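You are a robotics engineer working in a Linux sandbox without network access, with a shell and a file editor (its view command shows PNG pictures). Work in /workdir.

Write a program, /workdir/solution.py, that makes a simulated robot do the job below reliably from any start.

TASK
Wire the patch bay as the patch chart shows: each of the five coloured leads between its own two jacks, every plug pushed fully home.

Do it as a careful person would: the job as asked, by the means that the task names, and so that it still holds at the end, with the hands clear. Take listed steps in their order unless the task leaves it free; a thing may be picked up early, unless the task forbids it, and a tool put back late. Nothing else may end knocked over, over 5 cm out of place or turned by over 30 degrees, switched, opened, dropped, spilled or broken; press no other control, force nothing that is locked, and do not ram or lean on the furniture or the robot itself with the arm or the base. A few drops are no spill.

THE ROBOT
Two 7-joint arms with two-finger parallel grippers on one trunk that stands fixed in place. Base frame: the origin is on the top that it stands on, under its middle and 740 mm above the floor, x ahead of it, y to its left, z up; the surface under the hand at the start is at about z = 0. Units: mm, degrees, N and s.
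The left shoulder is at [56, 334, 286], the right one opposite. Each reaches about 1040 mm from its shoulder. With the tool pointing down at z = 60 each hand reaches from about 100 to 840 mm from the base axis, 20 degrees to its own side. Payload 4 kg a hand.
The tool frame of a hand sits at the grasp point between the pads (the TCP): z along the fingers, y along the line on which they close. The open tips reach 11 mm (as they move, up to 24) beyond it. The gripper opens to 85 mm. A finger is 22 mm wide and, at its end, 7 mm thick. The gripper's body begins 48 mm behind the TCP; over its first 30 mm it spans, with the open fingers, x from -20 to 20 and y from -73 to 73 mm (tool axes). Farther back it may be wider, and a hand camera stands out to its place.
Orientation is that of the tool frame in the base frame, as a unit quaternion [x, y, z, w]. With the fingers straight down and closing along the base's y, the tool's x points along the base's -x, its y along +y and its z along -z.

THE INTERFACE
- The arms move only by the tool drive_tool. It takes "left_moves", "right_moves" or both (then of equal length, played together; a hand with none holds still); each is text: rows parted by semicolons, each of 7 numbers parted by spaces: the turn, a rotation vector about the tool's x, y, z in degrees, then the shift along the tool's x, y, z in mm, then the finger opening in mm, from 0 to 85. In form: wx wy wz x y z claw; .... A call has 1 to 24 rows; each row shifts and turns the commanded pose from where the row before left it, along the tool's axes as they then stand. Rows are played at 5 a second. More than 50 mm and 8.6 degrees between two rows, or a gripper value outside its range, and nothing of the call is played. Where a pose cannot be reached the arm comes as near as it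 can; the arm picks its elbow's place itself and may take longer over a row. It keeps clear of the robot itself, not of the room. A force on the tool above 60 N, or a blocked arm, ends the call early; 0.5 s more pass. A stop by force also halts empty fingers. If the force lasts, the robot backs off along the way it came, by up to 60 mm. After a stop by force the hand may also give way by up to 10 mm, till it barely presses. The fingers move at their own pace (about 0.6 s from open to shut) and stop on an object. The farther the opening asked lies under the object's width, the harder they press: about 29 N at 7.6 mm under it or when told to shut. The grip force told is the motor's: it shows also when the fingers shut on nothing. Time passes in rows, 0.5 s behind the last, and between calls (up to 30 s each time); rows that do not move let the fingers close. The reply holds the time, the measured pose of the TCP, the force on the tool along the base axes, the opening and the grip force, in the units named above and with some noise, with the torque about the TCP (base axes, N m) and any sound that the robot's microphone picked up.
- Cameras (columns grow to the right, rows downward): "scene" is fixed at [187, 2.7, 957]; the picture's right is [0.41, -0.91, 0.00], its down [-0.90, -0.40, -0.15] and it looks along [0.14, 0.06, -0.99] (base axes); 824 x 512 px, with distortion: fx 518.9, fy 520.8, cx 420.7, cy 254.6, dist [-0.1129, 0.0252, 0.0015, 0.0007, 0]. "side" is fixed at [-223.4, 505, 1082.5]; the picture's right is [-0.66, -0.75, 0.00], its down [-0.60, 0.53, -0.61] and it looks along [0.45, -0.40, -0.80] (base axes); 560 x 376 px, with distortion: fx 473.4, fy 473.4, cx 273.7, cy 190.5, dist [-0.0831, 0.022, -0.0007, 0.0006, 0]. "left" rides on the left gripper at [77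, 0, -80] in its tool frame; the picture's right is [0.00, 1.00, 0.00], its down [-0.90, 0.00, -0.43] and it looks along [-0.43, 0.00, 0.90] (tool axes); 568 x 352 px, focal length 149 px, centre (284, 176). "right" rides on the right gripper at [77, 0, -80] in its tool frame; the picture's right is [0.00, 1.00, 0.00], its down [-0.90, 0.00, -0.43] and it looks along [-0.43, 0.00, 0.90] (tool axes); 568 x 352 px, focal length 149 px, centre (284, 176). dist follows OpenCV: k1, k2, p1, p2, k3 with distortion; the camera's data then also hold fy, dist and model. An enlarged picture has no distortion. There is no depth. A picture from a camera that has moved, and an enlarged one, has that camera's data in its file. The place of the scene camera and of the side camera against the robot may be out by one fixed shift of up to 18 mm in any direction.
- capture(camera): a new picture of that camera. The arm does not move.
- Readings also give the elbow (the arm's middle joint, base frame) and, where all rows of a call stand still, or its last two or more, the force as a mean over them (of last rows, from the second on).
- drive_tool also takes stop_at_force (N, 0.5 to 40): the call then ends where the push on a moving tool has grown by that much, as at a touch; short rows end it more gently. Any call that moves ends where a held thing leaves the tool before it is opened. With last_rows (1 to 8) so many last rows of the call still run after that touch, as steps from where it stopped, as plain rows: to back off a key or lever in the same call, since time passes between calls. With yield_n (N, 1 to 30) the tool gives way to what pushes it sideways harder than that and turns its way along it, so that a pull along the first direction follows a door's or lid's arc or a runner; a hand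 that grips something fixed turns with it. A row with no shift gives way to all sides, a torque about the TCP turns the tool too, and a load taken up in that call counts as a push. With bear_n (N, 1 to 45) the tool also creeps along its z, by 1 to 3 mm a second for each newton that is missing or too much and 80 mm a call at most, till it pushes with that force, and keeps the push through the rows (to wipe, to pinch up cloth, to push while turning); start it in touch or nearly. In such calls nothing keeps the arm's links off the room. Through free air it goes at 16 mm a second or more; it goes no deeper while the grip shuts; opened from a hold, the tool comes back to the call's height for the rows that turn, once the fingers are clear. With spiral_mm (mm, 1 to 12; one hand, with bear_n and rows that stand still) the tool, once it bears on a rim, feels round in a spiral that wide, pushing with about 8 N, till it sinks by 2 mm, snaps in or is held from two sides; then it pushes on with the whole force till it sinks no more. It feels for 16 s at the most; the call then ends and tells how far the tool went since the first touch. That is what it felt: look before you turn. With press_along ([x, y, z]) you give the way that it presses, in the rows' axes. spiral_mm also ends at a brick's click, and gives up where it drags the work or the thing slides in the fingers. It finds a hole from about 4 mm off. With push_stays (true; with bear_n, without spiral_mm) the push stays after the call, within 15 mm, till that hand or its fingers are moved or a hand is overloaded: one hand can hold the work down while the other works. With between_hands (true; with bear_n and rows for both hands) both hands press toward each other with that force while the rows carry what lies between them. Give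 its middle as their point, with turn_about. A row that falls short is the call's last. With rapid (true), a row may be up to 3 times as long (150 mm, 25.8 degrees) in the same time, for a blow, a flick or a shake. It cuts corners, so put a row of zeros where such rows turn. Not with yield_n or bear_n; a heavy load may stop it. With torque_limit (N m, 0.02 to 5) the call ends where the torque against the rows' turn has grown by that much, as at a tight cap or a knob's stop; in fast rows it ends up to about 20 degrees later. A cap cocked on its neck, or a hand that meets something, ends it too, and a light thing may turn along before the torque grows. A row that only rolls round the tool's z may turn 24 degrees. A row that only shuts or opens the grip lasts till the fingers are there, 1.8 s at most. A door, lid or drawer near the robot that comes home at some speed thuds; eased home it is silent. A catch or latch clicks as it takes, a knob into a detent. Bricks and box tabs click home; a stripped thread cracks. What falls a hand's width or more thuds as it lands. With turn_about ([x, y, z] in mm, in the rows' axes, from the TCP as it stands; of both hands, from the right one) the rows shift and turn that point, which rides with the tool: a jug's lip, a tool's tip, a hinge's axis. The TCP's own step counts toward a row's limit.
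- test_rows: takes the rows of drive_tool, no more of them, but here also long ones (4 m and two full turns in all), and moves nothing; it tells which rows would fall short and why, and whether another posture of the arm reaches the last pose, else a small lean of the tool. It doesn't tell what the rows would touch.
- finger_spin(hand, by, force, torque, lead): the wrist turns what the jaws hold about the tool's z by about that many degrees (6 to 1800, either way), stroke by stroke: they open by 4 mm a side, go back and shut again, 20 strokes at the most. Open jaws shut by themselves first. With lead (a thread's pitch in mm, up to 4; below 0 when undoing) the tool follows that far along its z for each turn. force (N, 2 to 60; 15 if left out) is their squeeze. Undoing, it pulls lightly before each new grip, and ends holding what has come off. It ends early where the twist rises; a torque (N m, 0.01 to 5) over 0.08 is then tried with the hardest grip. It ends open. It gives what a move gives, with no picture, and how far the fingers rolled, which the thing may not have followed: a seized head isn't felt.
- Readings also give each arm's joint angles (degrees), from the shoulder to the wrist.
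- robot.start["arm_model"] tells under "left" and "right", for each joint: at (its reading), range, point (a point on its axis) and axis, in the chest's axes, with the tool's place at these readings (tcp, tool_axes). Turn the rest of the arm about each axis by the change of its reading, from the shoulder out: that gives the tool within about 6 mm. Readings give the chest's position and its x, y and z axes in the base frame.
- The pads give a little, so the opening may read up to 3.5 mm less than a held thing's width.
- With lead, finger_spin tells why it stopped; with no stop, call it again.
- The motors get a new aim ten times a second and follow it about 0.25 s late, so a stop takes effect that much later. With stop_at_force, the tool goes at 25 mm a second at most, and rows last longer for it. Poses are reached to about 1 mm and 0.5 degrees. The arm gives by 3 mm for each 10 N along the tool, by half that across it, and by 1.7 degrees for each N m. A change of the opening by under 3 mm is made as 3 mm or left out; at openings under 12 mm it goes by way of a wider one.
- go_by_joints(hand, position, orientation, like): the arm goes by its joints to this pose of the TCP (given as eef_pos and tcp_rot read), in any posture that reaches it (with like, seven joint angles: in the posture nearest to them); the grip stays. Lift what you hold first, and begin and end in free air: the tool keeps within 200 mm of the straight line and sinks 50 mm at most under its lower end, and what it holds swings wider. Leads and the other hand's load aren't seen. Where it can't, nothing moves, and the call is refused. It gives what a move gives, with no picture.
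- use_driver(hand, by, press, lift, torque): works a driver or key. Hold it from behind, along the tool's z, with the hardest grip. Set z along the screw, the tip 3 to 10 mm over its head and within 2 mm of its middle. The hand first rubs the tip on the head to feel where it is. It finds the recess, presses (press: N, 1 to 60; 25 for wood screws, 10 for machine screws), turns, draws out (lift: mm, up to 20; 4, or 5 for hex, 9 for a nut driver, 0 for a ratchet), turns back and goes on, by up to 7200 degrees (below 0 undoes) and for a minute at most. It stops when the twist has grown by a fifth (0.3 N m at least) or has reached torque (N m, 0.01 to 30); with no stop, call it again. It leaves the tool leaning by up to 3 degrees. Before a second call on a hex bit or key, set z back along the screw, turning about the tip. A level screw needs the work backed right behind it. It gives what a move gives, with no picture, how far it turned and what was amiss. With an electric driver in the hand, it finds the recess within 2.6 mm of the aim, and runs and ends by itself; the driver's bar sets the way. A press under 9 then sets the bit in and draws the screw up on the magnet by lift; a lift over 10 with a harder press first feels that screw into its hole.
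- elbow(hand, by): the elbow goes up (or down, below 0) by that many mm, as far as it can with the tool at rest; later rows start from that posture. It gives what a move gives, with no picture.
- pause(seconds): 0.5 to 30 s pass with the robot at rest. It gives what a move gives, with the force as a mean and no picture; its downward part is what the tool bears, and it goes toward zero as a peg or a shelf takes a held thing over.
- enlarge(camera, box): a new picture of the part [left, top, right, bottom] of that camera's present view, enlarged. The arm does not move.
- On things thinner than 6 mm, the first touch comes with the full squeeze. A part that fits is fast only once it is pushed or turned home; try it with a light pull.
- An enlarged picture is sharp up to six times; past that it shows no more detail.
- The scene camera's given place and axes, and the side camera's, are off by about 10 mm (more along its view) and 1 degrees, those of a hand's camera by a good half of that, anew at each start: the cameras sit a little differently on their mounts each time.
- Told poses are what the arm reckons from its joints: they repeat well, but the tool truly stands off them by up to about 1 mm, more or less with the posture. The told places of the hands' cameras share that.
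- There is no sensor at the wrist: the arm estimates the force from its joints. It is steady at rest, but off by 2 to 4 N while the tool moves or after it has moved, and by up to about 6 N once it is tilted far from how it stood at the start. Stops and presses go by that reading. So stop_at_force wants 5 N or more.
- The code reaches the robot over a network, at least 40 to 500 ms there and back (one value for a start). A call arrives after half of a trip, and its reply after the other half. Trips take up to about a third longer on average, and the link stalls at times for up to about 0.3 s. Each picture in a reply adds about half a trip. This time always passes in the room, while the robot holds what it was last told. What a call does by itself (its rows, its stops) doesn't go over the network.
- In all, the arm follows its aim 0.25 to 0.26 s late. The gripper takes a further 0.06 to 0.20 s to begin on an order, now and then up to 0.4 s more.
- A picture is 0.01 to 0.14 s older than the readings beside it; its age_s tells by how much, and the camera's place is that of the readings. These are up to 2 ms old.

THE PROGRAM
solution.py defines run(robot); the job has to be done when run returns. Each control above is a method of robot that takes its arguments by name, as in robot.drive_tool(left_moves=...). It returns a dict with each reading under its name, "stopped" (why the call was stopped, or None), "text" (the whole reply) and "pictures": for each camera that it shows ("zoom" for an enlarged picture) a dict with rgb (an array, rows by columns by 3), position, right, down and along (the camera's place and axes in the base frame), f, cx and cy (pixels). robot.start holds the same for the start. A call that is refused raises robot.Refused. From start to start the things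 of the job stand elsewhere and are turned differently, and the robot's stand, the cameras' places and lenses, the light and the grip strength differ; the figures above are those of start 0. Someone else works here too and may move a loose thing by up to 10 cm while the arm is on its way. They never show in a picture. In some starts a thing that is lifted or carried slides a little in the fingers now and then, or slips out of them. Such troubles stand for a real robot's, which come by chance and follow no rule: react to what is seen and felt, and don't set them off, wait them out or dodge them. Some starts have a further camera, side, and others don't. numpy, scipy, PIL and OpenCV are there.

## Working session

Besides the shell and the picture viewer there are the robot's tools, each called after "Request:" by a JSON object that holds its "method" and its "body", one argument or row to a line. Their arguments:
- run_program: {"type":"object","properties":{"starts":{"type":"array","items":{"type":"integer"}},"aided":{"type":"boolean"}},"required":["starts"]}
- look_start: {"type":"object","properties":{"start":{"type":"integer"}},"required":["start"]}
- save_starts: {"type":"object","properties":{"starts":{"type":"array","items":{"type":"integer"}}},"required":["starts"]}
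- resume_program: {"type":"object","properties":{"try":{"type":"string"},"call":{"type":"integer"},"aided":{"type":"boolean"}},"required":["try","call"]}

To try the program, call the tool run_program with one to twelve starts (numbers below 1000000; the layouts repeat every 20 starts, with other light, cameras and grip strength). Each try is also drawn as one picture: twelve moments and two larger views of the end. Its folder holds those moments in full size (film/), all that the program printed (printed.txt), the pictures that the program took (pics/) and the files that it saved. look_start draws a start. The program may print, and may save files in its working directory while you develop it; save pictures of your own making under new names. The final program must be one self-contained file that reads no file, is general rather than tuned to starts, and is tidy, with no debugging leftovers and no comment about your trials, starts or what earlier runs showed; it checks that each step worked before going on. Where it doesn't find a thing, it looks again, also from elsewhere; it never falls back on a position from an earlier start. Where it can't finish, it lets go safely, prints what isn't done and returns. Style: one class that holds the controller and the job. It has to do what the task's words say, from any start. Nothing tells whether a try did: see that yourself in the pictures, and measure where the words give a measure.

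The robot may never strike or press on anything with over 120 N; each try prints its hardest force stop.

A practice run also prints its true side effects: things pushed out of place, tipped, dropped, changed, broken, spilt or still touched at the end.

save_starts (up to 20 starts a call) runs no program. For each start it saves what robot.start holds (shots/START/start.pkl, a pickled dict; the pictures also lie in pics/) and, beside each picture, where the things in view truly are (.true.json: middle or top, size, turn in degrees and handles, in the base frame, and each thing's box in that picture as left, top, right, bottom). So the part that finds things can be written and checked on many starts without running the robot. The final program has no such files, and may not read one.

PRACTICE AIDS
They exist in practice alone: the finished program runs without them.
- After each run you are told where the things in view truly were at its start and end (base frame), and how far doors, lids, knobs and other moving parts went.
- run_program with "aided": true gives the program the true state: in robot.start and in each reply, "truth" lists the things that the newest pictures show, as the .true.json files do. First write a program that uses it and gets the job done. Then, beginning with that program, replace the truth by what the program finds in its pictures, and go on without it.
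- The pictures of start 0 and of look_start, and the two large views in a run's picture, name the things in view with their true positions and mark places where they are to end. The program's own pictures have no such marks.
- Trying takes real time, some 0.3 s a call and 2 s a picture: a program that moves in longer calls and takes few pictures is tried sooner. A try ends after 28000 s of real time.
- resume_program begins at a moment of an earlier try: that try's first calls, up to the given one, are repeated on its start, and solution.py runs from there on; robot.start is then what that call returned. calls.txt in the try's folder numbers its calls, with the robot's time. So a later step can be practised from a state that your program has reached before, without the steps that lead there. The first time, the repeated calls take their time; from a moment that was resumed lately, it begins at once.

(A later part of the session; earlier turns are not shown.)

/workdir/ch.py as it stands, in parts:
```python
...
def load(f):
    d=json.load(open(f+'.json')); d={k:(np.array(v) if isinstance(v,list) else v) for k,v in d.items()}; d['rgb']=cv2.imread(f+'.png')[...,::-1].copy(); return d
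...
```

```bash
cd /workdir && cat src/d_see.py src/z_test1.py
```

```text
    # ------------------------------------------------------------ pictures

    def corrected(self, picture, mount):
        """The picture with its camera's place and axes set right by a mount's shift and turn."""
        axes = np.column_stack([picture["right"], picture["down"], picture["along"]])
        right, down, along = (axes @ Rotation.from_rotvec(mount[3:], degrees=True).as_matrix()).T
        return dict(picture, position=picture["position"] + axes @ mount[:3], right=right, down=down, along=along)

    def told_camera(self, hand):
        """The hand's camera as it stands now, from its place on the tool at the start."""
        start = self.robot.start
        first = start["pictures"][hand]
        place, axes = self.tool(hand)
        turn = axes @ Rotation.from_quat(start[hand + "_tcp_rot"]).as_matrix().T
        return dict(first, position=place + turn @ (first["position"] - start[hand + "_eef_pos"]),
                    **{axis: turn @ first[axis] for axis in ("right", "down", "along")})

    def photograph(self, hand, points, radius):
        """An enlarged picture of these points and of what lies within the radius round them."""
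        mount = self.mounts.get(hand, np.zeros(6))
        camera = self.corrected(self.told_camera(hand), mount)
        around = np.reshape(points, (-1, 1, 3)) + radius * np.array(
            [camera["right"], -camera["right"], camera["down"], -camera["down"]])
        pixels = project(camera, around.reshape(-1, 3))
        size = np.array(camera["rgb"].shape[1::-1], float)
        low, high = np.clip(pixels.min(0), 0, size), np.clip(pixels.max(0), 0, size)
        half = size / 2 * np.clip(((high - low) / size).max(), 1 / 6, 1)
        middle = np.clip((low + high) / 2, half, size - half)
        box = [int(x) for x in np.rint(np.r_[middle - half, middle + half])]
        told = self.robot.enlarge(camera=hand, box=box)["pictures"]["zoom"]
        return dict(self.corrected(told, mount), told=told)

    def views_of(self, hand, target, distance, slants=(0.0, 20.0, 35.0)):
        """Options that hold the hand's camera this far from a target, with the fingers out of the way."""
        options = []
        for heading in self.stance(hand)[3] + np.arange(-180.0, 180.0, 22.5):
            for slant in slants:
                stance = stance_with(CAMERA_AT + [0, 0, distance], target, heading, slant)
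                if self.route_clearance(hand, [stance, raised(stance, SAFE_Z)]) > 10:
                    options.append({"hand": hand, "route": [stance], "cost": slant / 30})
        return options

    def search(self, score, start, spread, rounds=12, count=200):
        """Climbs a score by random trials in a narrowing cloud; the best trial and its score."""
        best, spread = np.array(start, float), np.array(spread, float)
        for _ in range(rounds):
            trials = best + spread * self.random.standard_normal((count, len(best)))
            trials[0] = best
            scores = score(trials)
            order = np.argsort(-scores)
            best, spread = trials[order[0]], 0.4 * spread + 0.6 * trials[order[:count // 8]].std(0)
        return best, scores[order[0]]

    # ------------------------------------------------------------ the bay

    @staticmethod
    def ring_map(grey, step):
        """How much each pixel of a top view looks like the middle of a jack."""
        reach = int(13 / step)
        radius = np.hypot(*np.mgrid[-reach:reach + 1, -reach:reach + 1]) * step

        def band(inner, outer):
            weights = np.clip(np.minimum(radius - inner, outer - radius) / step + 0.5, 0, 1)
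            return cv2.filter2D(grey, -1, weights / weights.sum())

        ring = band(4.5, 7.5)
        return np.minimum(ring - band(9, 12), 2 * (ring - band(-9, 2.5)))

    def find_bay(self, picture, middle, half):
        """The bay's x, y and heading from its grid of jacks, and the share of them that show."""
        step = 1.5
        points = grid(np.add(half, 100), step) + np.r_[middle, BAY_TOP]
        rings = np.clip(self.ring_map(sample(picture, log_grey(picture), points), step) / 0.15, -0.3, 1)
        rings = cv2.GaussianBlur(cv2.dilate(rings, np.ones((3, 3))), (0, 0), 1)
        edge, (rows, cols) = int(100 / step), rings.shape
        best = (None, -1.0)
        for heading in np.arange(-200.0, -20.0, 1.5):
            offsets = np.rint(JACKS @ turned(heading).T / step).astype(int)
            total = sum(rings[edge + j:rows - edge + j, edge + i:cols - edge + i] for i, j, _ in offsets)
            _, value, _, (col, row) = cv2.minMaxLoc(total / len(JACKS))
            if value > best[1]:
                best = (np.r_[points[row + edge, col + edge, :2], heading], value)
        return best

    def ring_sightings(self, picture, bay):
        """The jacks that show plainly in a picture, and their pixels."""
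        step = 0.33
        marks, pixels = [], []
        for jack in JACKS:
            points = np.r_[bay[:2], BAY_TOP] + (jack + grid((21, 21), step)) @ turned(bay[2]).T
            grey = sample(picture, log_grey(picture), points)
            if grey.min() == 0:
                continue
            radius = np.hypot(*np.mgrid[-33:34, -33:34]) * step
            ring = ramp(radius, 3.2, 3.8) * ramp(radius, 8.3, 7.7)
            match = cv2.matchTemplate(grey, ring.astype(np.float32), cv2.TM_CCOEFF_NORMED)
            quality, offset = self.peak(match)
            if quality > 0.8:
                marks.append(jack)
                pixels.append(project(picture, points[len(points) // 2, len(points) // 2]
                                      + turned(bay[2]) @ np.r_[offset * step, 0]))
        return np.reshape(marks, (-1, 3)), np.reshape(pixels, (-1, 2))

    @staticmethod
    def peak(match):
        """The height of a map's peak and its place from the map's middle, to a part of a pixel."""
        _, height, _, (col, row) = cv2.minMaxLoc(match)
        if not (0 < row < match.shape[0] - 1 and 0 < col < match.shape[1] - 1):
            return 0.0, np.zeros(2)
        lines = np.array([match[row, col - 1:col + 2], match[row - 1:row + 2, col]])
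        fine = (lines[:, 2] - lines[:, 0]) / np.maximum(4 * lines[:, 1] - 2 * lines[:, 0] - 2 * lines[:, 2], 1e-9)
        return height, [col, row] + fine - (np.array(match.shape[::-1]) - 1) / 2

    @staticmethod
    def top_points(pose, marks):
        """Marks of the bay's top in the base frame, for a pose of x, y, heading, rise and two tilts."""
        tilt = Rotation.from_rotvec([pose[4], pose[5], 0], degrees=True).as_matrix()
        return np.r_[pose[:2], BAY_TOP + pose[3]] + marks @ (turned(pose[2]) @ tilt).T

    def calibrate(self, hand):
        """Looks at the jacks from several sides and works out how the hand's camera sits on its mount."""
        self.take_turn(hand)
        self.mounts.pop(hand, None)
        sightings, seen_from, pictures = [], [], []
        for _ in range(7):
            options = self.views_of(hand, self.on_bay(np.zeros(3)), 230.0 if len(sightings) % 2 else 290.0)
            for option in options if seen_from else ():
                apart = (Rotation.from_matrix(axes_of(option["route"][0])) * Rotation.concatenate(seen_from).inv())
                option["cost"] = -np.minimum(np.degrees(apart.magnitude()), 75).min() / 15
            plan = self.choose(options)
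            if not plan:
                break
            self.begin(plan)
            seen_from.append(Rotation.from_matrix(self.tool(hand)[1]))
            picture = self.photograph(hand, self.on_bay(JACKS), 60.0)
            bay, share = self.find_bay(picture, self.bay[:2], (130, 130))
            if share < 0.5:
                continue
            if np.linalg.norm(bay[:2] - self.bay[:2]) > 25:
                sightings = []
            self.bay = bay
            marks, pixels = self.ring_sightings(picture, bay)
            if len(marks) >= 6:
                sightings.append((picture, marks, pixels))
            if len(sightings) == 4:
                break
        if len(sightings) < 3:
            return False

        def misfit(x):
            misses = [(project(self.corrected(picture, x[:6]), self.top_points(x[6:], marks)) - pixels).ravel()
                      for picture, marks, pixels in sightings]
            return np.r_[np.concatenate(misses), x[:3] / 6, x[3:6] / 1.0, x[9] / 0.5, x[10:] / 0.3]

        fit = least_squares(misfit, np.r_[np.zeros(6), self.bay, np.zeros(3)], loss="soft_l1")
        self.mounts[hand], self.bay = fit.x[:6], fit.x[6:9]
        self.sightings = sightings; print("calib", hand, fit.x.round(2), np.sqrt(np.mean(fit.fun[:-9] ** 2)).round(2), [len(s[1]) for s in sightings])  # DEV
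        return True

    # ------------------------------------------------------------ the chart

    @staticmethod
    def on_chart(charts, spots):
        """Spots of the chart's face, counted from the middle of its diagram, for a batch of chart poses."""
        up_face = spots[:, 1] + CHART_PANEL_AT
        local = np.column_stack([spots[:, 0], up_face * np.sin(CHART_LEAN), up_face * np.cos(CHART_LEAN)])
        return (charts * [1, 1, 0])[:, None] + local @ turned(charts[:, 2]).transpose(0, 2, 1)

    def find_chart(self, pictures):
        """The chart's x, y and heading, from its dark diagram on the pale card, and how plainly it shows."""
        along = np.linspace(-0.9, 0.9, 8)
        rim = np.vstack([[(t, s) for t in along for s in (-1, 1)], [(s, t) for t in along[1:-1] for s in (-1, 1)]])
        normals = np.where(np.abs(rim) == 1, rim, 0)
        dark = [rim * CHART_PANEL_HALF - normals * inset for inset in (3, 8)]
        pale = [rim * CHART_PANEL_HALF + normals * [wide, high] for wide, high in ((4, 3), (30, 5), (65, 4))]
        greys = [cv2.GaussianBlur(log_grey(picture), (0, 0), 1.0) for picture in pictures]

        def score(charts):
            total = 0.0
            for picture, grey in zip(pictures, greys):
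                inside = sample(picture, grey, self.on_chart(charts, np.vstack(dark))).reshape(len(charts), 2, -1)
                outside = sample(picture, grey, self.on_chart(charts, np.vstack(pale))).reshape(len(charts), 3, -1)
                contrast = ramp(outside[:, :, None] - inside[:, None], 0.1, 0.8) * (inside[:, None] > 0)
                total = total + contrast.mean((1, 2, 3))
            return total / len(pictures)

        aside, behind, turn = np.meshgrid(np.arange(-260, 261, 20), np.arange(90, 350, 6), np.arange(-21, 22, 6))
        places = self.on_bay(np.stack([aside, behind, 0 * turn], -1).reshape(-1, 3))
        charts = np.column_stack([places[:, :2], self.bay[2] + turn.ravel()])
        starts = charts[np.argsort(-score(charts))[:4]]
        return max((self.search(score, start, [8, 8, 3]) for start in starts), key=lambda found: found[1])

    def read_chart(self, picture):
        """Each colour's two jacks, from the dots of the diagram; None if they don't read plainly."""
        spots = (CHART_DOTS[:, None] + grid((3, 3), 1.5)[..., :2].reshape(-1, 2)).reshape(-1, 2)
        colours = sample(picture, picture["rgb"], self.on_chart(self.chart[None], spots)).reshape(len(JACKS), -1, 3)
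        red, blue, light = log_hue(np.median(colours, 1))
        names = list(HUES)
        hues = np.array([HUES[name] for name in names for _ in range(2)])
        cost = np.hypot(red[:, None] - hues[:, 0], blue[:, None] - hues[:, 1])
        whites = [name == "white" for name in names for _ in range(2)]
        cost[:, whites] += (light.max() - light)[:, None]
        dots, slots = linear_sum_assignment(cost)
        print("chart cost", cost[dots, slots].round(2), np.round(light.max() - light, 2))  # DEV
        if cost[dots, slots].max() > 0.55:
            return None
        return {name: sorted(dots[slots // 2 == k].tolist()) for k, name in enumerate(names)}


def run(robot):
    import pickle, time
    J = PatchBayJob(robot); t0=time.time()
    pics = list(robot.start["pictures"].values())
    found = [J.find_bay(p, (380, 170), (260, 440)) for p in pics]
    J.bay = np.median([b for b, s in found if s > 0.5], 0)
    J.chart, q = J.find_chart(pics); print(J.bay, J.chart, q, time.time()-t0)
    log = {}
    for hand in ("right", "left"):
        print(J.calibrate(hand), J.readings["t"], time.time()-t0)
        log[hand] = [s[0] for s in J.sightings]
        centre = J.on_chart(J.chart[None], np.zeros((1, 2)))[0, 0]
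        o = [x for x in J.views_of(hand, centre, 300.0, (25.0, 45.0)) if abs(wrap(x["route"][0][3] - J.chart[2] - 90)) < 50]
        plan = J.choose(o)
        if plan:
            J.begin(plan); p = J.photograph(hand, centre, 170.0); log[hand + "_chart"] = p
            J.chart, q = J.find_chart([p]); print(J.chart, q, J.read_chart(p))
        side = -1 if hand == "left" else 1
        target = J.on_bay(np.array([side * 170, 0, -BAY_TOP]))
        plan = J.choose(J.views_of(hand, target, 400.0, (0.0, 20.0)))
        J.begin(plan); s = plan["route"][0]; log[hand + "_over"] = []
        for d in (-60, 60):
            J.move(hand, [shifted(s, axes_of(s)[:, 1] * d)]); log[hand + "_over"].append(J.photograph(hand, target, 230.0))
        print(J.readings["t"], time.time()-t0)
    log["mounts"] = J.mounts; log["bay"] = J.bay; log["chart"] = J.chart
    pickle.dump(log, open("log.pkl", "wb"))
```

```bash
cd /workdir && cat src/[a-d]_*.py src/z_test1.py > solution.py && python -c "import solution" && cat feas.py && cat tile.py && python - <<'E'
import json
for i in range(20):
    t=json.load(open(f'shots/{i}/pics/000_scene.true.json'))
    if i==0: print(json.dumps(t)[:1500])
E
```

```text
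import pickle,json,glob,time,sys,types
exec(open('src/a_head.py').read()+open('src/b_arm.py').read())
from vis1 import find_bay
def truth(i):
    th={}
    for f in sorted(glob.glob(f'shots/{i}/pics/*.true.json')):
        for t in json.load(open(f))['things']: th[(t['name'],tuple(t['centre']))]=t
    return list(th.values())
def grip(th,depth=6.):
    t=np.radians(th); a=np.array([np.sin(t),0,np.cos(t)]); n=np.array([-np.cos(t),0,np.sin(t)])
    return np.array([-PAD_HALF,0,PAD_END])-depth*n+a*depth*(np.tan(t)**-1*0+ (np.tan(t)-1/np.tan(t))/2)
if __name__=='__main__':
  for i in map(int,sys.argv[1:]):
    s=pickle.load(open(f'shots/{i}/start.pkl','rb')); J=PatchBayJob(types.SimpleNamespace(start=s))
    J.bay=np.median([find_bay(c)[1:] for c in s['pictures'].values()],0)
    c=[t for t in truth(i) if 'chart' in t['name']][0]; J.chart=np.r_[(np.array(c['centre'])-96.5*turned(c['yaw'])[:,1])[:2],c['yaw']]
    J.readings=dict(s); J.readings['left_joint angles']=[-85,5,0,100,0,75,0]; J.readings['right_joint angles']=[-30 if J.bay[2]>-112 else 30,-10,0,125,0,65,0]
    print('start',i,J.bay,J.chart.round()); t0=time.time()
    for j in (0,1,2,3,5,6,7,8,10,11):
        J.seated={k:1 for k in (0,1,2,3,5,6,7,8,10,11) if k!=j}
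        line=''
        for th in (35,45,55):
            hs=J.bay[2]+np.arange(0,360,15.); out=[]
            S=np.array([stance_with(grip(th),J.on_bay(JACKS[j])+UP*24,h,-th) for h in hs])
            res=np.zeros(len(hs),int)
            for n,hand in enumerate(HANDS):
                cl=J.hand_clearance(hand,S[:,:3],axes_of(S)); T=S+[0,0,100,0,0,0]
                Q=J.postures_for(hand,T)
                for k in np.flatnonzero(cl>0):
                    q=Q[k][np.isfinite(Q[k]).all(1)]
                    if len(q) and np.isfinite(J.follow(hand,q,[in_rows([T[k],S[k]])]*len(q))).any(): res[k]+=n+1
            line+=' '+''.join('.LR*'[r] for r in res)
        print('BF'[j//6]+str(j%6),line)
    print(time.time()-t0)
import sys,cv2,numpy as np,glob,os
# usage: tile.py out cols width files...
out,cols,w=sys.argv[1],int(sys.argv[2]),int(sys.argv[3]); fs=sys.argv[4:]
ims=[]
for f in fs:
    im=cv2.imread(f); h=int(w*0.625); s=min(w/im.shape[1],h/im.shape[0]); im=cv2.resize(im,None,fx=s,fy=s,interpolation=cv2.INTER_AREA if s<1 else cv2.INTER_CUBIC)
    c=np.zeros((h,w,3),np.uint8); c[:im.shape[0],:im.shape[1]]=im[:h,:w]
    cv2.putText(c,os.path.basename(f)[:-4],(4,14),0,0.5,(0,255,255),1); ims.append(c)
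while len(ims)%cols: ims.append(np.zeros_like(ims[0]))
cv2.imwrite(out,np.vstack([np.hstack(ims[i:i+cols]) for i in range(0,len(ims),cols)]))
{"time_s": 0.0, "things": [{"name": "red patch lead", "centre": [388.0, 320.0, 3.0], "corners": [[304.0, 302.0, 7.0], [457.0, 301.0, 2.0], [461.0, 332.0, 2.0], [305.0, 342.0, 7.0]], "top_z": 7.0, "box": [283, 125, 338, 201]}, {"name": "red plug", "centre": [269.0, 342.0, 7.0], "size": [14.0, 14.0, 76.0], "yaw": -91.0, "tilt": 90, "foot_top_z": [0.0, 14.0], "box": [264, 192, 285, 228]}, {"name": "red plug", "centre": [268.0, 302.0, 7.0], "size": [14.0, 14.0, 76.0], "yaw": -91.0, "tilt": 90, "foot_top_z": [0.0, 14.0], "box": [283, 200, 302, 237]}, {"name": "yellow patch lead", "centre": [241.0, -40.0, 3.0], "corners": [[163.0, -78.0, 7.0], [190.0, -110.0, 7.0], [303.0, -4.0, 2.0], [282.0, 19.0, 2.0]], "top_z": 7.0, "box": [436, 304, 474, 353]}, {"name": "yellow plug", "centre": [135.0, -101.0, 7.0], "size": [14.0, 14.0, 76.0], "yaw": -51.0, "tilt": 90, "foot_top_z": [0.0, 14.0], "box": [450, 352, 464, 393]}, {"name": "yellow plug", "centre": [161.0, -132.0, 7.0], "size": [14.0, 14.0, 76.0], "yaw": -52.0, "tilt": 90, "foot_top_z": [-1.0, 15.0], "box": [471, 346, 485, 387]}, {"name": "blue patch lead", "centre": [389.0, -238.0, 3.0], "corners": [[304.0, -255.0, 7.0], [456.0, -257.0, 2.0], [456.0, -226.0, 2.0], [305.0, -215.0, 7.0]], "top_z": 7.0, "box": [549, 241, 600, 322]}, {"name": "blue plug", "centre": [269.0, -214.0, 7.0], "size": [14.0, 14.0, 76.0], "yaw": -92.0, "tilt": 90, "foot_top_z": [0.0, 14.0], "box": [532, 312, 552, 350]}, {"name": "blue plug", "centre": [268.0, -2
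```

Request:
{"method": "run_program", "body": {
  "starts": [0,1,2,3]
}}

```text
start 0: the program ran to its end; ended at 77 s after 35 calls; force stops 0; side effects: none; picture: runs/008_start0/film.png
truly, at the start (base frame, mm): red patch lead middle [388.0, 320.0, 3.0]; red plug middle [269.0, 342.0, 7.0], turned -91.0 degrees; red plug middle [268.0, 302.0, 7.0], turned -91.0 degrees; yellow patch lead middle [241.0, -40.0, 3.0]; yellow plug middle [135.0, -101.0, 7.0], turned -51.0 degrees; yellow plug middle [161.0, -132.0, 7.0], turned -52.0 degrees; blue patch lead middle [389.0, -238.0, 3.0]; blue plug middle [269.0, -214.0, 7.0], turned -92.0 degrees; blue plug middle [268.0, -254.0, 7.0], turned -92.0 degrees; green patch lead middle [419.0, 118.0, 3.0]; green plug middle [399.0, -2.0, 7.0], turned 0.0 degrees; green plug middle [439.0, -2.0, 7.0], turned 0.0 degrees; white patch lead middle [228.0, 190.0, 3.0]; white plug middle [172.0, 159.0, 7.0], turned -108.0 degrees; white plug middle [159.0, 121.0, 7.0], turned -108.0 degrees; patch chart middle [609.0, -27.0, 133.0], turned -89.0 degrees
truly, at the end (base frame, mm): red patch lead middle [388.0, 320.0, 3.0]; red plug middle [269.0, 342.0, 7.0], turned -91.0 degrees; red plug middle [268.0, 302.0, 7.0], turned -91.0 degrees; yellow patch lead middle [241.0, -40.0, 3.0]; yellow plug middle [135.0, -101.0, 7.0], turned -51.0 degrees; yellow plug middle [161.0, -132.0, 7.0], turned -52.0 degrees; blue patch lead middle [389.0, -238.0, 3.0]; blue plug middle [269.0, -214.0, 7.0], turned -92.0 degrees; blue plug middle [268.0, -254.0, 7.0], turned -92.0 degrees; green patch lead middle [419.0, 118.0, 3.0]; green plug middle [399.0, -2.0, 7.0], turned 0.0 degrees; green plug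 middle [439.0, -2.0, 7.0], turned 0.0 degrees; white patch lead middle [228.0, 190.0, 3.0]; white plug middle [172.0, 159.0, 7.0], turned -108.0 degrees; white plug middle [159.0, 121.0, 7.0], turned -108.0 degrees; patch bay middle [301.0, 33.0, 28.0], turned -91.0 degrees
[302.    43.25 -90.5 ] [527.6626375  -17.22744053 -89.54432954] 0.41369906 7.569551229476929
calib right [-3.1700e+00 -6.0600e+00  3.6900e+00 -3.5000e-01  1.0000e-02  9.0000e-02
  3.0193e+02  3.3730e+01 -9.0740e+01  4.0000e-02  1.0000e-02 -1.4000e-01] 0.45 [11, 9, 12, 9]
True 28.0 29.21455955505371
chart cost [0.18 0.07 0.13 0.26 0.35 0.34 0.14 0.26 0.17 0.02] [0.31 0.06 0.41 0.5  0.28 0.03 0.12 0.43 0.53 0.29 0.21 0.  ]
[522.34266631 -29.2035601  -88.68393268] 0.98304594 {'green': [3, 8], 'blue': [2, 7], 'white': [1, 11], 'red': [0, 10], 'yellow': [5, 6]}
39.5 37.75291180610657
calib left [ 3.100e+00  3.810e+00 -4.370e+00  4.000e-01  0.000e+00  9.000e-02
  2.999e+02  3.358e+01 -9.158e+01  4.900e-01  2.000e-02 -2.500e-01] 0.39 [11, 11, 10, 12]
True 67.8 59.33067297935486
chart cost [0.12 0.04 0.14 0.26 0.32 0.09 0.12 0.23 0.12 0.03] [0.25 0.01 0.38 0.5  0.3  0.08 0.09 0.42 0.53 0.32 0.24 0.  ]
[520.68133701 -30.30134449 -89.39981987] 0.9707404 {'green': [3, 8], 'blue': [2, 7], 'white': [1, 11], 'red': [0, 10], 'yellow': [5, 6]}
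76.9 67.29213118553162

start 1: the program ran to its end; ended at 80 s after 33 calls; force stops 0; side effects: none; picture: runs/008_start1/film.png
truly, at the start (base frame, mm): red patch lead middle [521.0, 441.0, 3.0]; red plug middle [476.0, 532.0, 7.0], turned -172.0 degrees; red plug middle [437.0, 526.0, 7.0], turned -172.0 degrees; yellow patch lead middle [305.0, 82.0, 3.0]; yellow plug middle [218.0, 167.0, 7.0], turned -125.0 degrees; yellow plug middle [195.0, 135.0, 7.0], turned -125.0 degrees; blue patch lead middle [218.0, 52.0, 3.0]; blue plug middle [122.0, 127.0, 7.0], turned -118.0 degrees; blue plug middle [103.0, 91.0, 7.0], turned -118.0 degrees; green patch lead middle [533.0, 132.0, 3.0]; green plug middle [428.0, 69.0, 7.0], turned -49.0 degrees; green plug middle [455.0, 39.0, 7.0], turned -49.0 degrees; white patch lead middle [545.0, 294.0, 3.0]; white plug middle [524.0, 414.0, 7.0], turned -161.0 degrees; white plug middle [486.0, 401.0, 7.0], turned -159.0 degrees; patch chart middle [574.0, -30.0, 133.0], turned -134.0 degrees
truly, at the end (base frame, mm): red patch lead middle [521.0, 441.0, 3.0]; red plug middle [476.0, 532.0, 7.0], turned -172.0 degrees; red plug middle [437.0, 526.0, 7.0], turned -172.0 degrees; yellow patch lead middle [305.0, 82.0, 3.0]; yellow plug middle [218.0, 167.0, 7.0], turned -125.0 degrees; yellow plug middle [195.0, 135.0, 7.0], turned -125.0 degrees; blue patch lead middle [218.0, 52.0, 3.0]; blue plug middle [122.0, 127.0, 7.0], turned -118.0 degrees; blue plug middle [103.0, 91.0, 7.0], turned -118.0 degrees; green patch lead middle [533.0, 132.0, 3.0]; green plug middle [428.0, 69.0, 7.0], turned -49.0 degrees; green plug middle [455.0, 39.0, 7.0], turned -49.0 degrees; white patch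 lead middle [545.0, 294.0, 3.0]; white plug middle [524.0, 414.0, 7.0], turned -161.0 degrees; white plug middle [486.0, 401.0, 7.0], turned -159.0 degrees; patch bay middle [375.0, 254.0, 27.0], turned -130.0 degrees
[ 383.    257.   -130.25] [ 504.52020826   33.38603875 -134.19083966] 0.42989326 6.424044132232666
calib right [-2.4000e-01 -3.1600e+00  5.6600e+00 -3.0000e-02 -2.6000e-01 -8.7000e-01
  3.7580e+02  2.5430e+02 -1.2931e+02 -8.7000e-01  2.0000e-02 -1.8000e-01] 0.47 [12, 12, 12, 7]
True 27.1 26.28129553794861
chart cost [0.25 0.08 0.06 0.17 0.35 0.41 0.07 0.18 0.26 0.08] [0.22 0.   0.47 0.58 0.27 0.05 0.05 0.49 0.59 0.29 0.24 0.  ]
[ 511.82053213   32.20511486 -133.87717694] 0.9933257 {'green': [3, 8], 'blue': [2, 7], 'white': [1, 11], 'red': [0, 10], 'yellow': [5, 6]}
39.5 35.436002016067505
calib left [-1.9700e+00 -2.8500e+00  5.2000e+00  2.5000e-01  3.2000e-01 -7.0000e-02
  3.7460e+02  2.5294e+02 -1.3062e+02  2.0000e-02  4.0000e-02  2.0000e-01] 0.36 [10, 7, 11, 7]
True 66.2 56.17823362350464
chart cost [0.2  0.14 0.11 0.18 0.19 0.25 0.12 0.18 0.15 0.05] [0.32 0.1  0.45 0.59 0.28 0.04 0.11 0.49 0.63 0.31 0.26 0.  ]
[ 514.43524219   32.49152844 -135.31389098] 0.90795225 {'green': [3, 8], 'blue': [2, 7], 'white': [1, 11], 'red': [0, 10], 'yellow': [5, 6]}
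79.0 65.30345845222473

start 2: the program ran to its end; ended at 94 s after 41 calls; force stops 0; side effects: none; picture: runs/008_start2/film.png
truly, at the start (base frame, mm): red patch lead middle [501.0, 413.0, 3.0]; red plug middle [461.0, 528.0, 7.0], turned -151.0 degrees; red plug middle [426.0, 509.0, 7.0], turned -151.0 degrees; yellow patch lead middle [273.0, 65.0, 3.0]; yellow plug middle [221.0, 176.0, 7.0], turned -145.0 degrees; yellow plug middle [188.0, 153.0, 7.0], turned -145.0 degrees; blue patch lead middle [305.0, -80.0, 3.0]; blue plug middle [243.0, 24.0, 7.0], turned -140.0 degrees; blue plug middle [212.0, -2.0, 7.0], turned -140.0 degrees; green patch lead middle [558.0, 191.0, 3.0]; green plug middle [438.0, 166.0, 7.0], turned -69.0 degrees; green plug middle [453.0, 129.0, 7.0], turned -69.0 degrees; white patch lead middle [333.0, 339.0, 25.0]; white plug middle [339.0, 435.0, 7.0], turned -146.0 degrees; white plug middle [313.0, 419.0, 7.0], turned -128.0 degrees; patch bay middle [373.0, 272.0, 27.0], turned -134.0 degrees
truly, at the end (base frame, mm): red patch lead middle [501.0, 413.0, 3.0]; red plug middle [461.0, 528.0, 7.0], turned -151.0 degrees; red plug middle [426.0, 509.0, 7.0], turned -151.0 degrees; yellow patch lead middle [273.0, 65.0, 3.0]; yellow plug middle [221.0, 176.0, 7.0], turned -145.0 degrees; yellow plug middle [188.0, 153.0, 7.0], turned -145.0 degrees; blue patch lead middle [305.0, -80.0, 3.0]; blue plug middle [243.0, 24.0, 7.0], turned -140.0 degrees; blue plug middle [212.0, -2.0, 7.0], turned -140.0 degrees; green patch lead middle [558.0, 191.0, 3.0]; green plug middle [438.0, 166.0, 7.0], turned -69.0 degrees; green plug middle [453.0, 129.0, 7.0], turned -69.0 degrees; white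 patch lead middle [333.0, 339.0, 25.0]; white plug middle [339.0, 435.0, 7.0], turned -146.0 degrees; white plug middle [313.0, 419.0, 7.0], turned -128.0 degrees; patch bay middle [373.0, 272.0, 27.0], turned -134.0 degrees
[ 371.75  262.25 -134.  ] [ 542.78673758   71.73665895 -138.50800271] 0.37715822 4.864068031311035
calib right [ 1.9700e+00 -1.9000e+00  3.2500e+00  2.5000e-01 -4.5000e-01  4.0000e-02
  3.7217e+02  2.7134e+02 -1.3416e+02 -1.3900e+00  0.0000e+00 -1.9000e-01] 0.41 [11, 11, 8, 6]
True 25.4 24.650187015533447
chart cost [0.18 0.03 0.1  0.21 0.27 0.36 0.07 0.2  0.18 0.02] [0.22 0.   0.39 0.48 0.27 0.06 0.05 0.44 0.51 0.28 0.24 0.  ]
[ 554.80623574   84.10660495 -138.89258692] 0.98373187 {'green': [3, 8], 'blue': [2, 7], 'white': [1, 11], 'red': [0, 10], 'yellow': [5, 6]}
37.5 33.71379041671753
False 81.7 67.42421412467957
chart cost [0.27 0.4  0.11 0.65 0.25 0.04 0.15 0.2  0.14 0.32] [0.48 0.41 0.48 0.52 0.13 0.47 0.   0.37 0.39 0.16 0.25 0.26]
[ 563.88118095   84.60224295 -138.39248348] 0.64332396 None
93.4 75.47111511230469

start 3: the program ran to its end; ended at 78 s after 34 calls; force stops 0; side effects: none; picture: runs/008_start3/film.png
truly, at the start (base frame, mm): red patch lead middle [367.0, 328.0, 3.0]; red plug middle [245.0, 336.0, 7.0], turned -84.0 degrees; red plug middle [249.0, 296.0, 7.0], turned -84.0 degrees; yellow patch lead middle [367.0, -161.0, 3.0]; yellow plug middle [248.0, -136.0, 7.0], turned -93.0 degrees; yellow plug middle [246.0, -175.0, 7.0], turned -93.0 degrees; blue patch lead middle [259.0, -231.0, 3.0]; blue plug middle [144.0, -191.0, 7.0], turned -100.0 degrees; blue plug middle [137.0, -231.0, 7.0], turned -100.0 degrees; green patch lead middle [414.0, 123.0, 3.0]; green plug middle [370.0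, 9.0, 7.0], turned -11.0 degrees; green plug middle [410.0, 1.0, 7.0], turned -11.0 degrees; white patch lead middle [321.0, 250.0, 3.0]; white plug middle [199.0, 257.0, 7.0], turned -84.0 degrees; white plug middle [204.0, 217.0, 7.0], turned -84.0 degrees; patch chart middle [586.0, 69.0, 133.0], turned -91.0 degrees
truly, at the end (base frame, mm): red patch lead middle [367.0, 328.0, 3.0]; red plug middle [245.0, 336.0, 7.0], turned -84.0 degrees; red plug middle [249.0, 296.0, 7.0], turned -84.0 degrees; yellow patch lead middle [367.0, -161.0, 3.0]; yellow plug middle [248.0, -136.0, 7.0], turned -93.0 degrees; yellow plug middle [246.0, -175.0, 7.0], turned -93.0 degrees; blue patch lead middle [259.0, -231.0, 3.0]; blue plug middle [144.0, -191.0, 7.0], turned -100.0 degrees; blue plug middle [137.0, -231.0, 7.0], turned -100.0 degrees; green patch lead middle [414.0, 123.0, 3.0]; green plug middle [370.0, 9.0, 7.0], turned -11.0 degrees; green plug middle [410.0, 1.0, 7.0], turned -11.0 degrees; white patch lead middle [321.0, 250.0, 3.0]; white plug middle [199.0, 257.0, 7.0], turned -84.0 degrees; white plug middle [204.0, 217.0, 7.0], turned -84.0 degrees; patch bay middle [238.0, 43.0, 27.0], turned -83.0 degrees
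[230.75  35.   -83.  ] [496.00751577  63.33341289 -92.71724603] 0.51864046 6.752816915512085
calib right [ 1.4100e+00 -2.0000e-02  7.6000e-01  9.7000e-01  4.0000e-02  5.0000e-02
  2.3781e+02  4.2350e+01 -8.3250e+01 -3.5000e-01  9.0000e-02  9.0000e-02] 0.45 [10, 9, 11, 9]
True 25.2 25.91188097000122
chart cost [0.2  0.12 0.12 0.21 0.34 0.35 0.12 0.22 0.19 0.03] [0.34 0.11 0.48 0.6  0.33 0.04 0.1  0.51 0.6  0.35 0.21 0.  ]
[497.32722024  68.8134256  -91.3958129 ] 0.9879048 {'green': [3, 8], 'blue': [2, 7], 'white': [1, 11], 'red': [0, 10], 'yellow': [5, 6]}
36.4 34.57117223739624
calib left [ 9.0600e+00  3.8500e+00  1.0790e+01  7.0000e-02 -1.9000e-01  2.9000e-01
  2.3946e+02  4.2830e+01 -8.3120e+01  2.0000e-02  2.0000e-02  2.0000e-02] 0.41 [9, 10, 9, 7]
True 67.2 57.1969678401947
chart cost [0.18 0.1  0.1  0.21 0.35 0.23 0.08 0.1  0.12 0.02] [0.32 0.08 0.49 0.61 0.38 0.12 0.2  0.6  0.61 0.33 0.31 0.  ]
[500.04770796  67.57536578 -90.9642397 ] 0.965628 {'green': [3, 8], 'blue': [2, 7], 'white': [1, 11], 'red': [0, 10], 'yellow': [5, 6]}
77.2 65.11873960494995
```

```bash
cd /workdir && ls runs/008_start2 runs/008_start2/pics | head -60; cat runs/008_start2/calls.txt | cut -c1-150
```

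```text
runs/008_start2:
calls.txt
film
film.png
log.pkl
pics
printed.txt
solution.py

runs/008_start2/pics:
000_left.json
000_left.png
000_right.json
000_right.png
000_scene.json
000_scene.png
000_side.json
000_side.png
004_zoom.json
004_zoom.png
007_zoom.json
007_zoom.png
009_zoom.json
009_zoom.png
014_zoom.json
014_zoom.png
016_zoom.json
016_zoom.png
020_zoom.json
020_zoom.png
022_zoom.json
022_zoom.png
026_zoom.json
026_zoom.png
029_zoom.json
029_zoom.png
031_zoom.json
031_zoom.png
036_zoom.json
036_zoom.png
039_zoom.json
039_zoom.png
043_zoom.json
043_zoom.png
046_zoom.json
046_zoom.png
048_zoom.json
048_zoom.png
052_zoom.json
052_zoom.png
054_zoom.json
054_zoom.png
1 6.9 s drive_tool
2 10.1 s drive_tool
3 10.3 s enlarge
4 14.7 s drive_tool
5 14.9 s enlarge
6 19.7 s drive_tool
7 19.9 s enlarge
8 24.2 s go_by_joints
9 25.4 s drive_tool
10 25.6 s enlarge
11 28.8 s drive_tool
12 29.0 s enlarge
13 33.2 s drive_tool
14 35.1 s drive_tool
15 35.3 s enlarge
16 37.5 s drive_tool
17 37.7 s enlarge
18 44.2 s drive_tool
19 45.8 s drive_tool
20 46.0 s enlarge
21 50.4 s drive_tool
22 50.6 s enlarge
23 55.4 s drive_tool
24 55.6 s enlarge
25 62.1 s drive_tool
26 64.7 s drive_tool
27 64.9 s enlarge
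28 69.2 s drive_tool
29 69.4 s enlarge
30 75.8 s drive_tool
31 77.7 s drive_tool
32 78.0 s enlarge
33 81.7 s drive_tool
34 81.9 s enlarge
35 85.0 s drive_tool
36 85.2 s enlarge
37 89.0 s drive_tool
38 90.9 s drive_tool
39 91.1 s enlarge
40 93.4 s drive_tool
41 93.6 s enlarge
```

View /workdir/runs/008_start2/film.png

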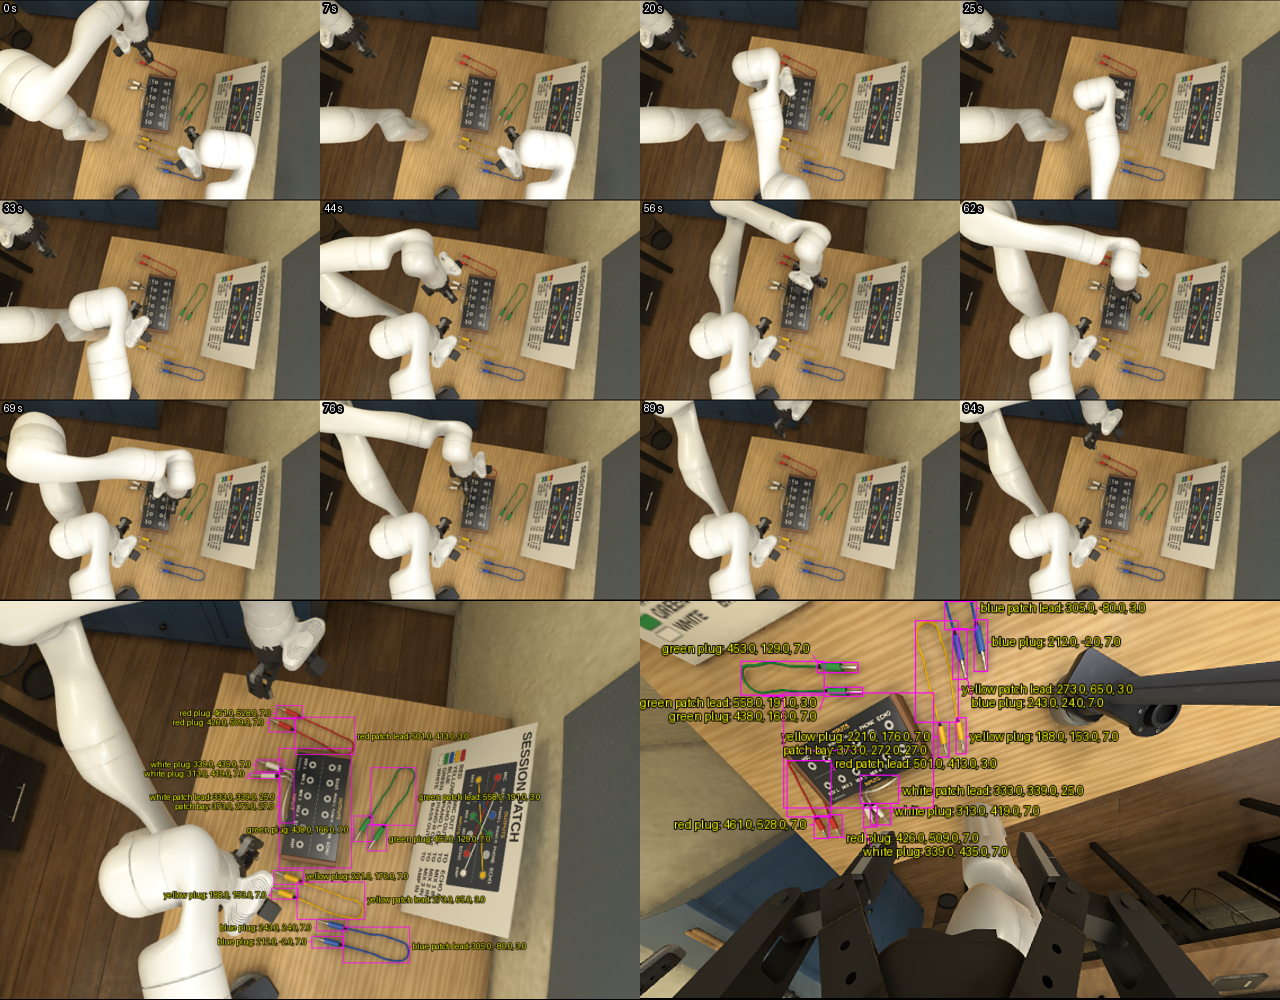

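```bash
cd /workdir && python tile.py v/a.png 4 480 runs/008_start2/pics/0[0-9][0-9]_zoom.png
```

```text
(no output)
```

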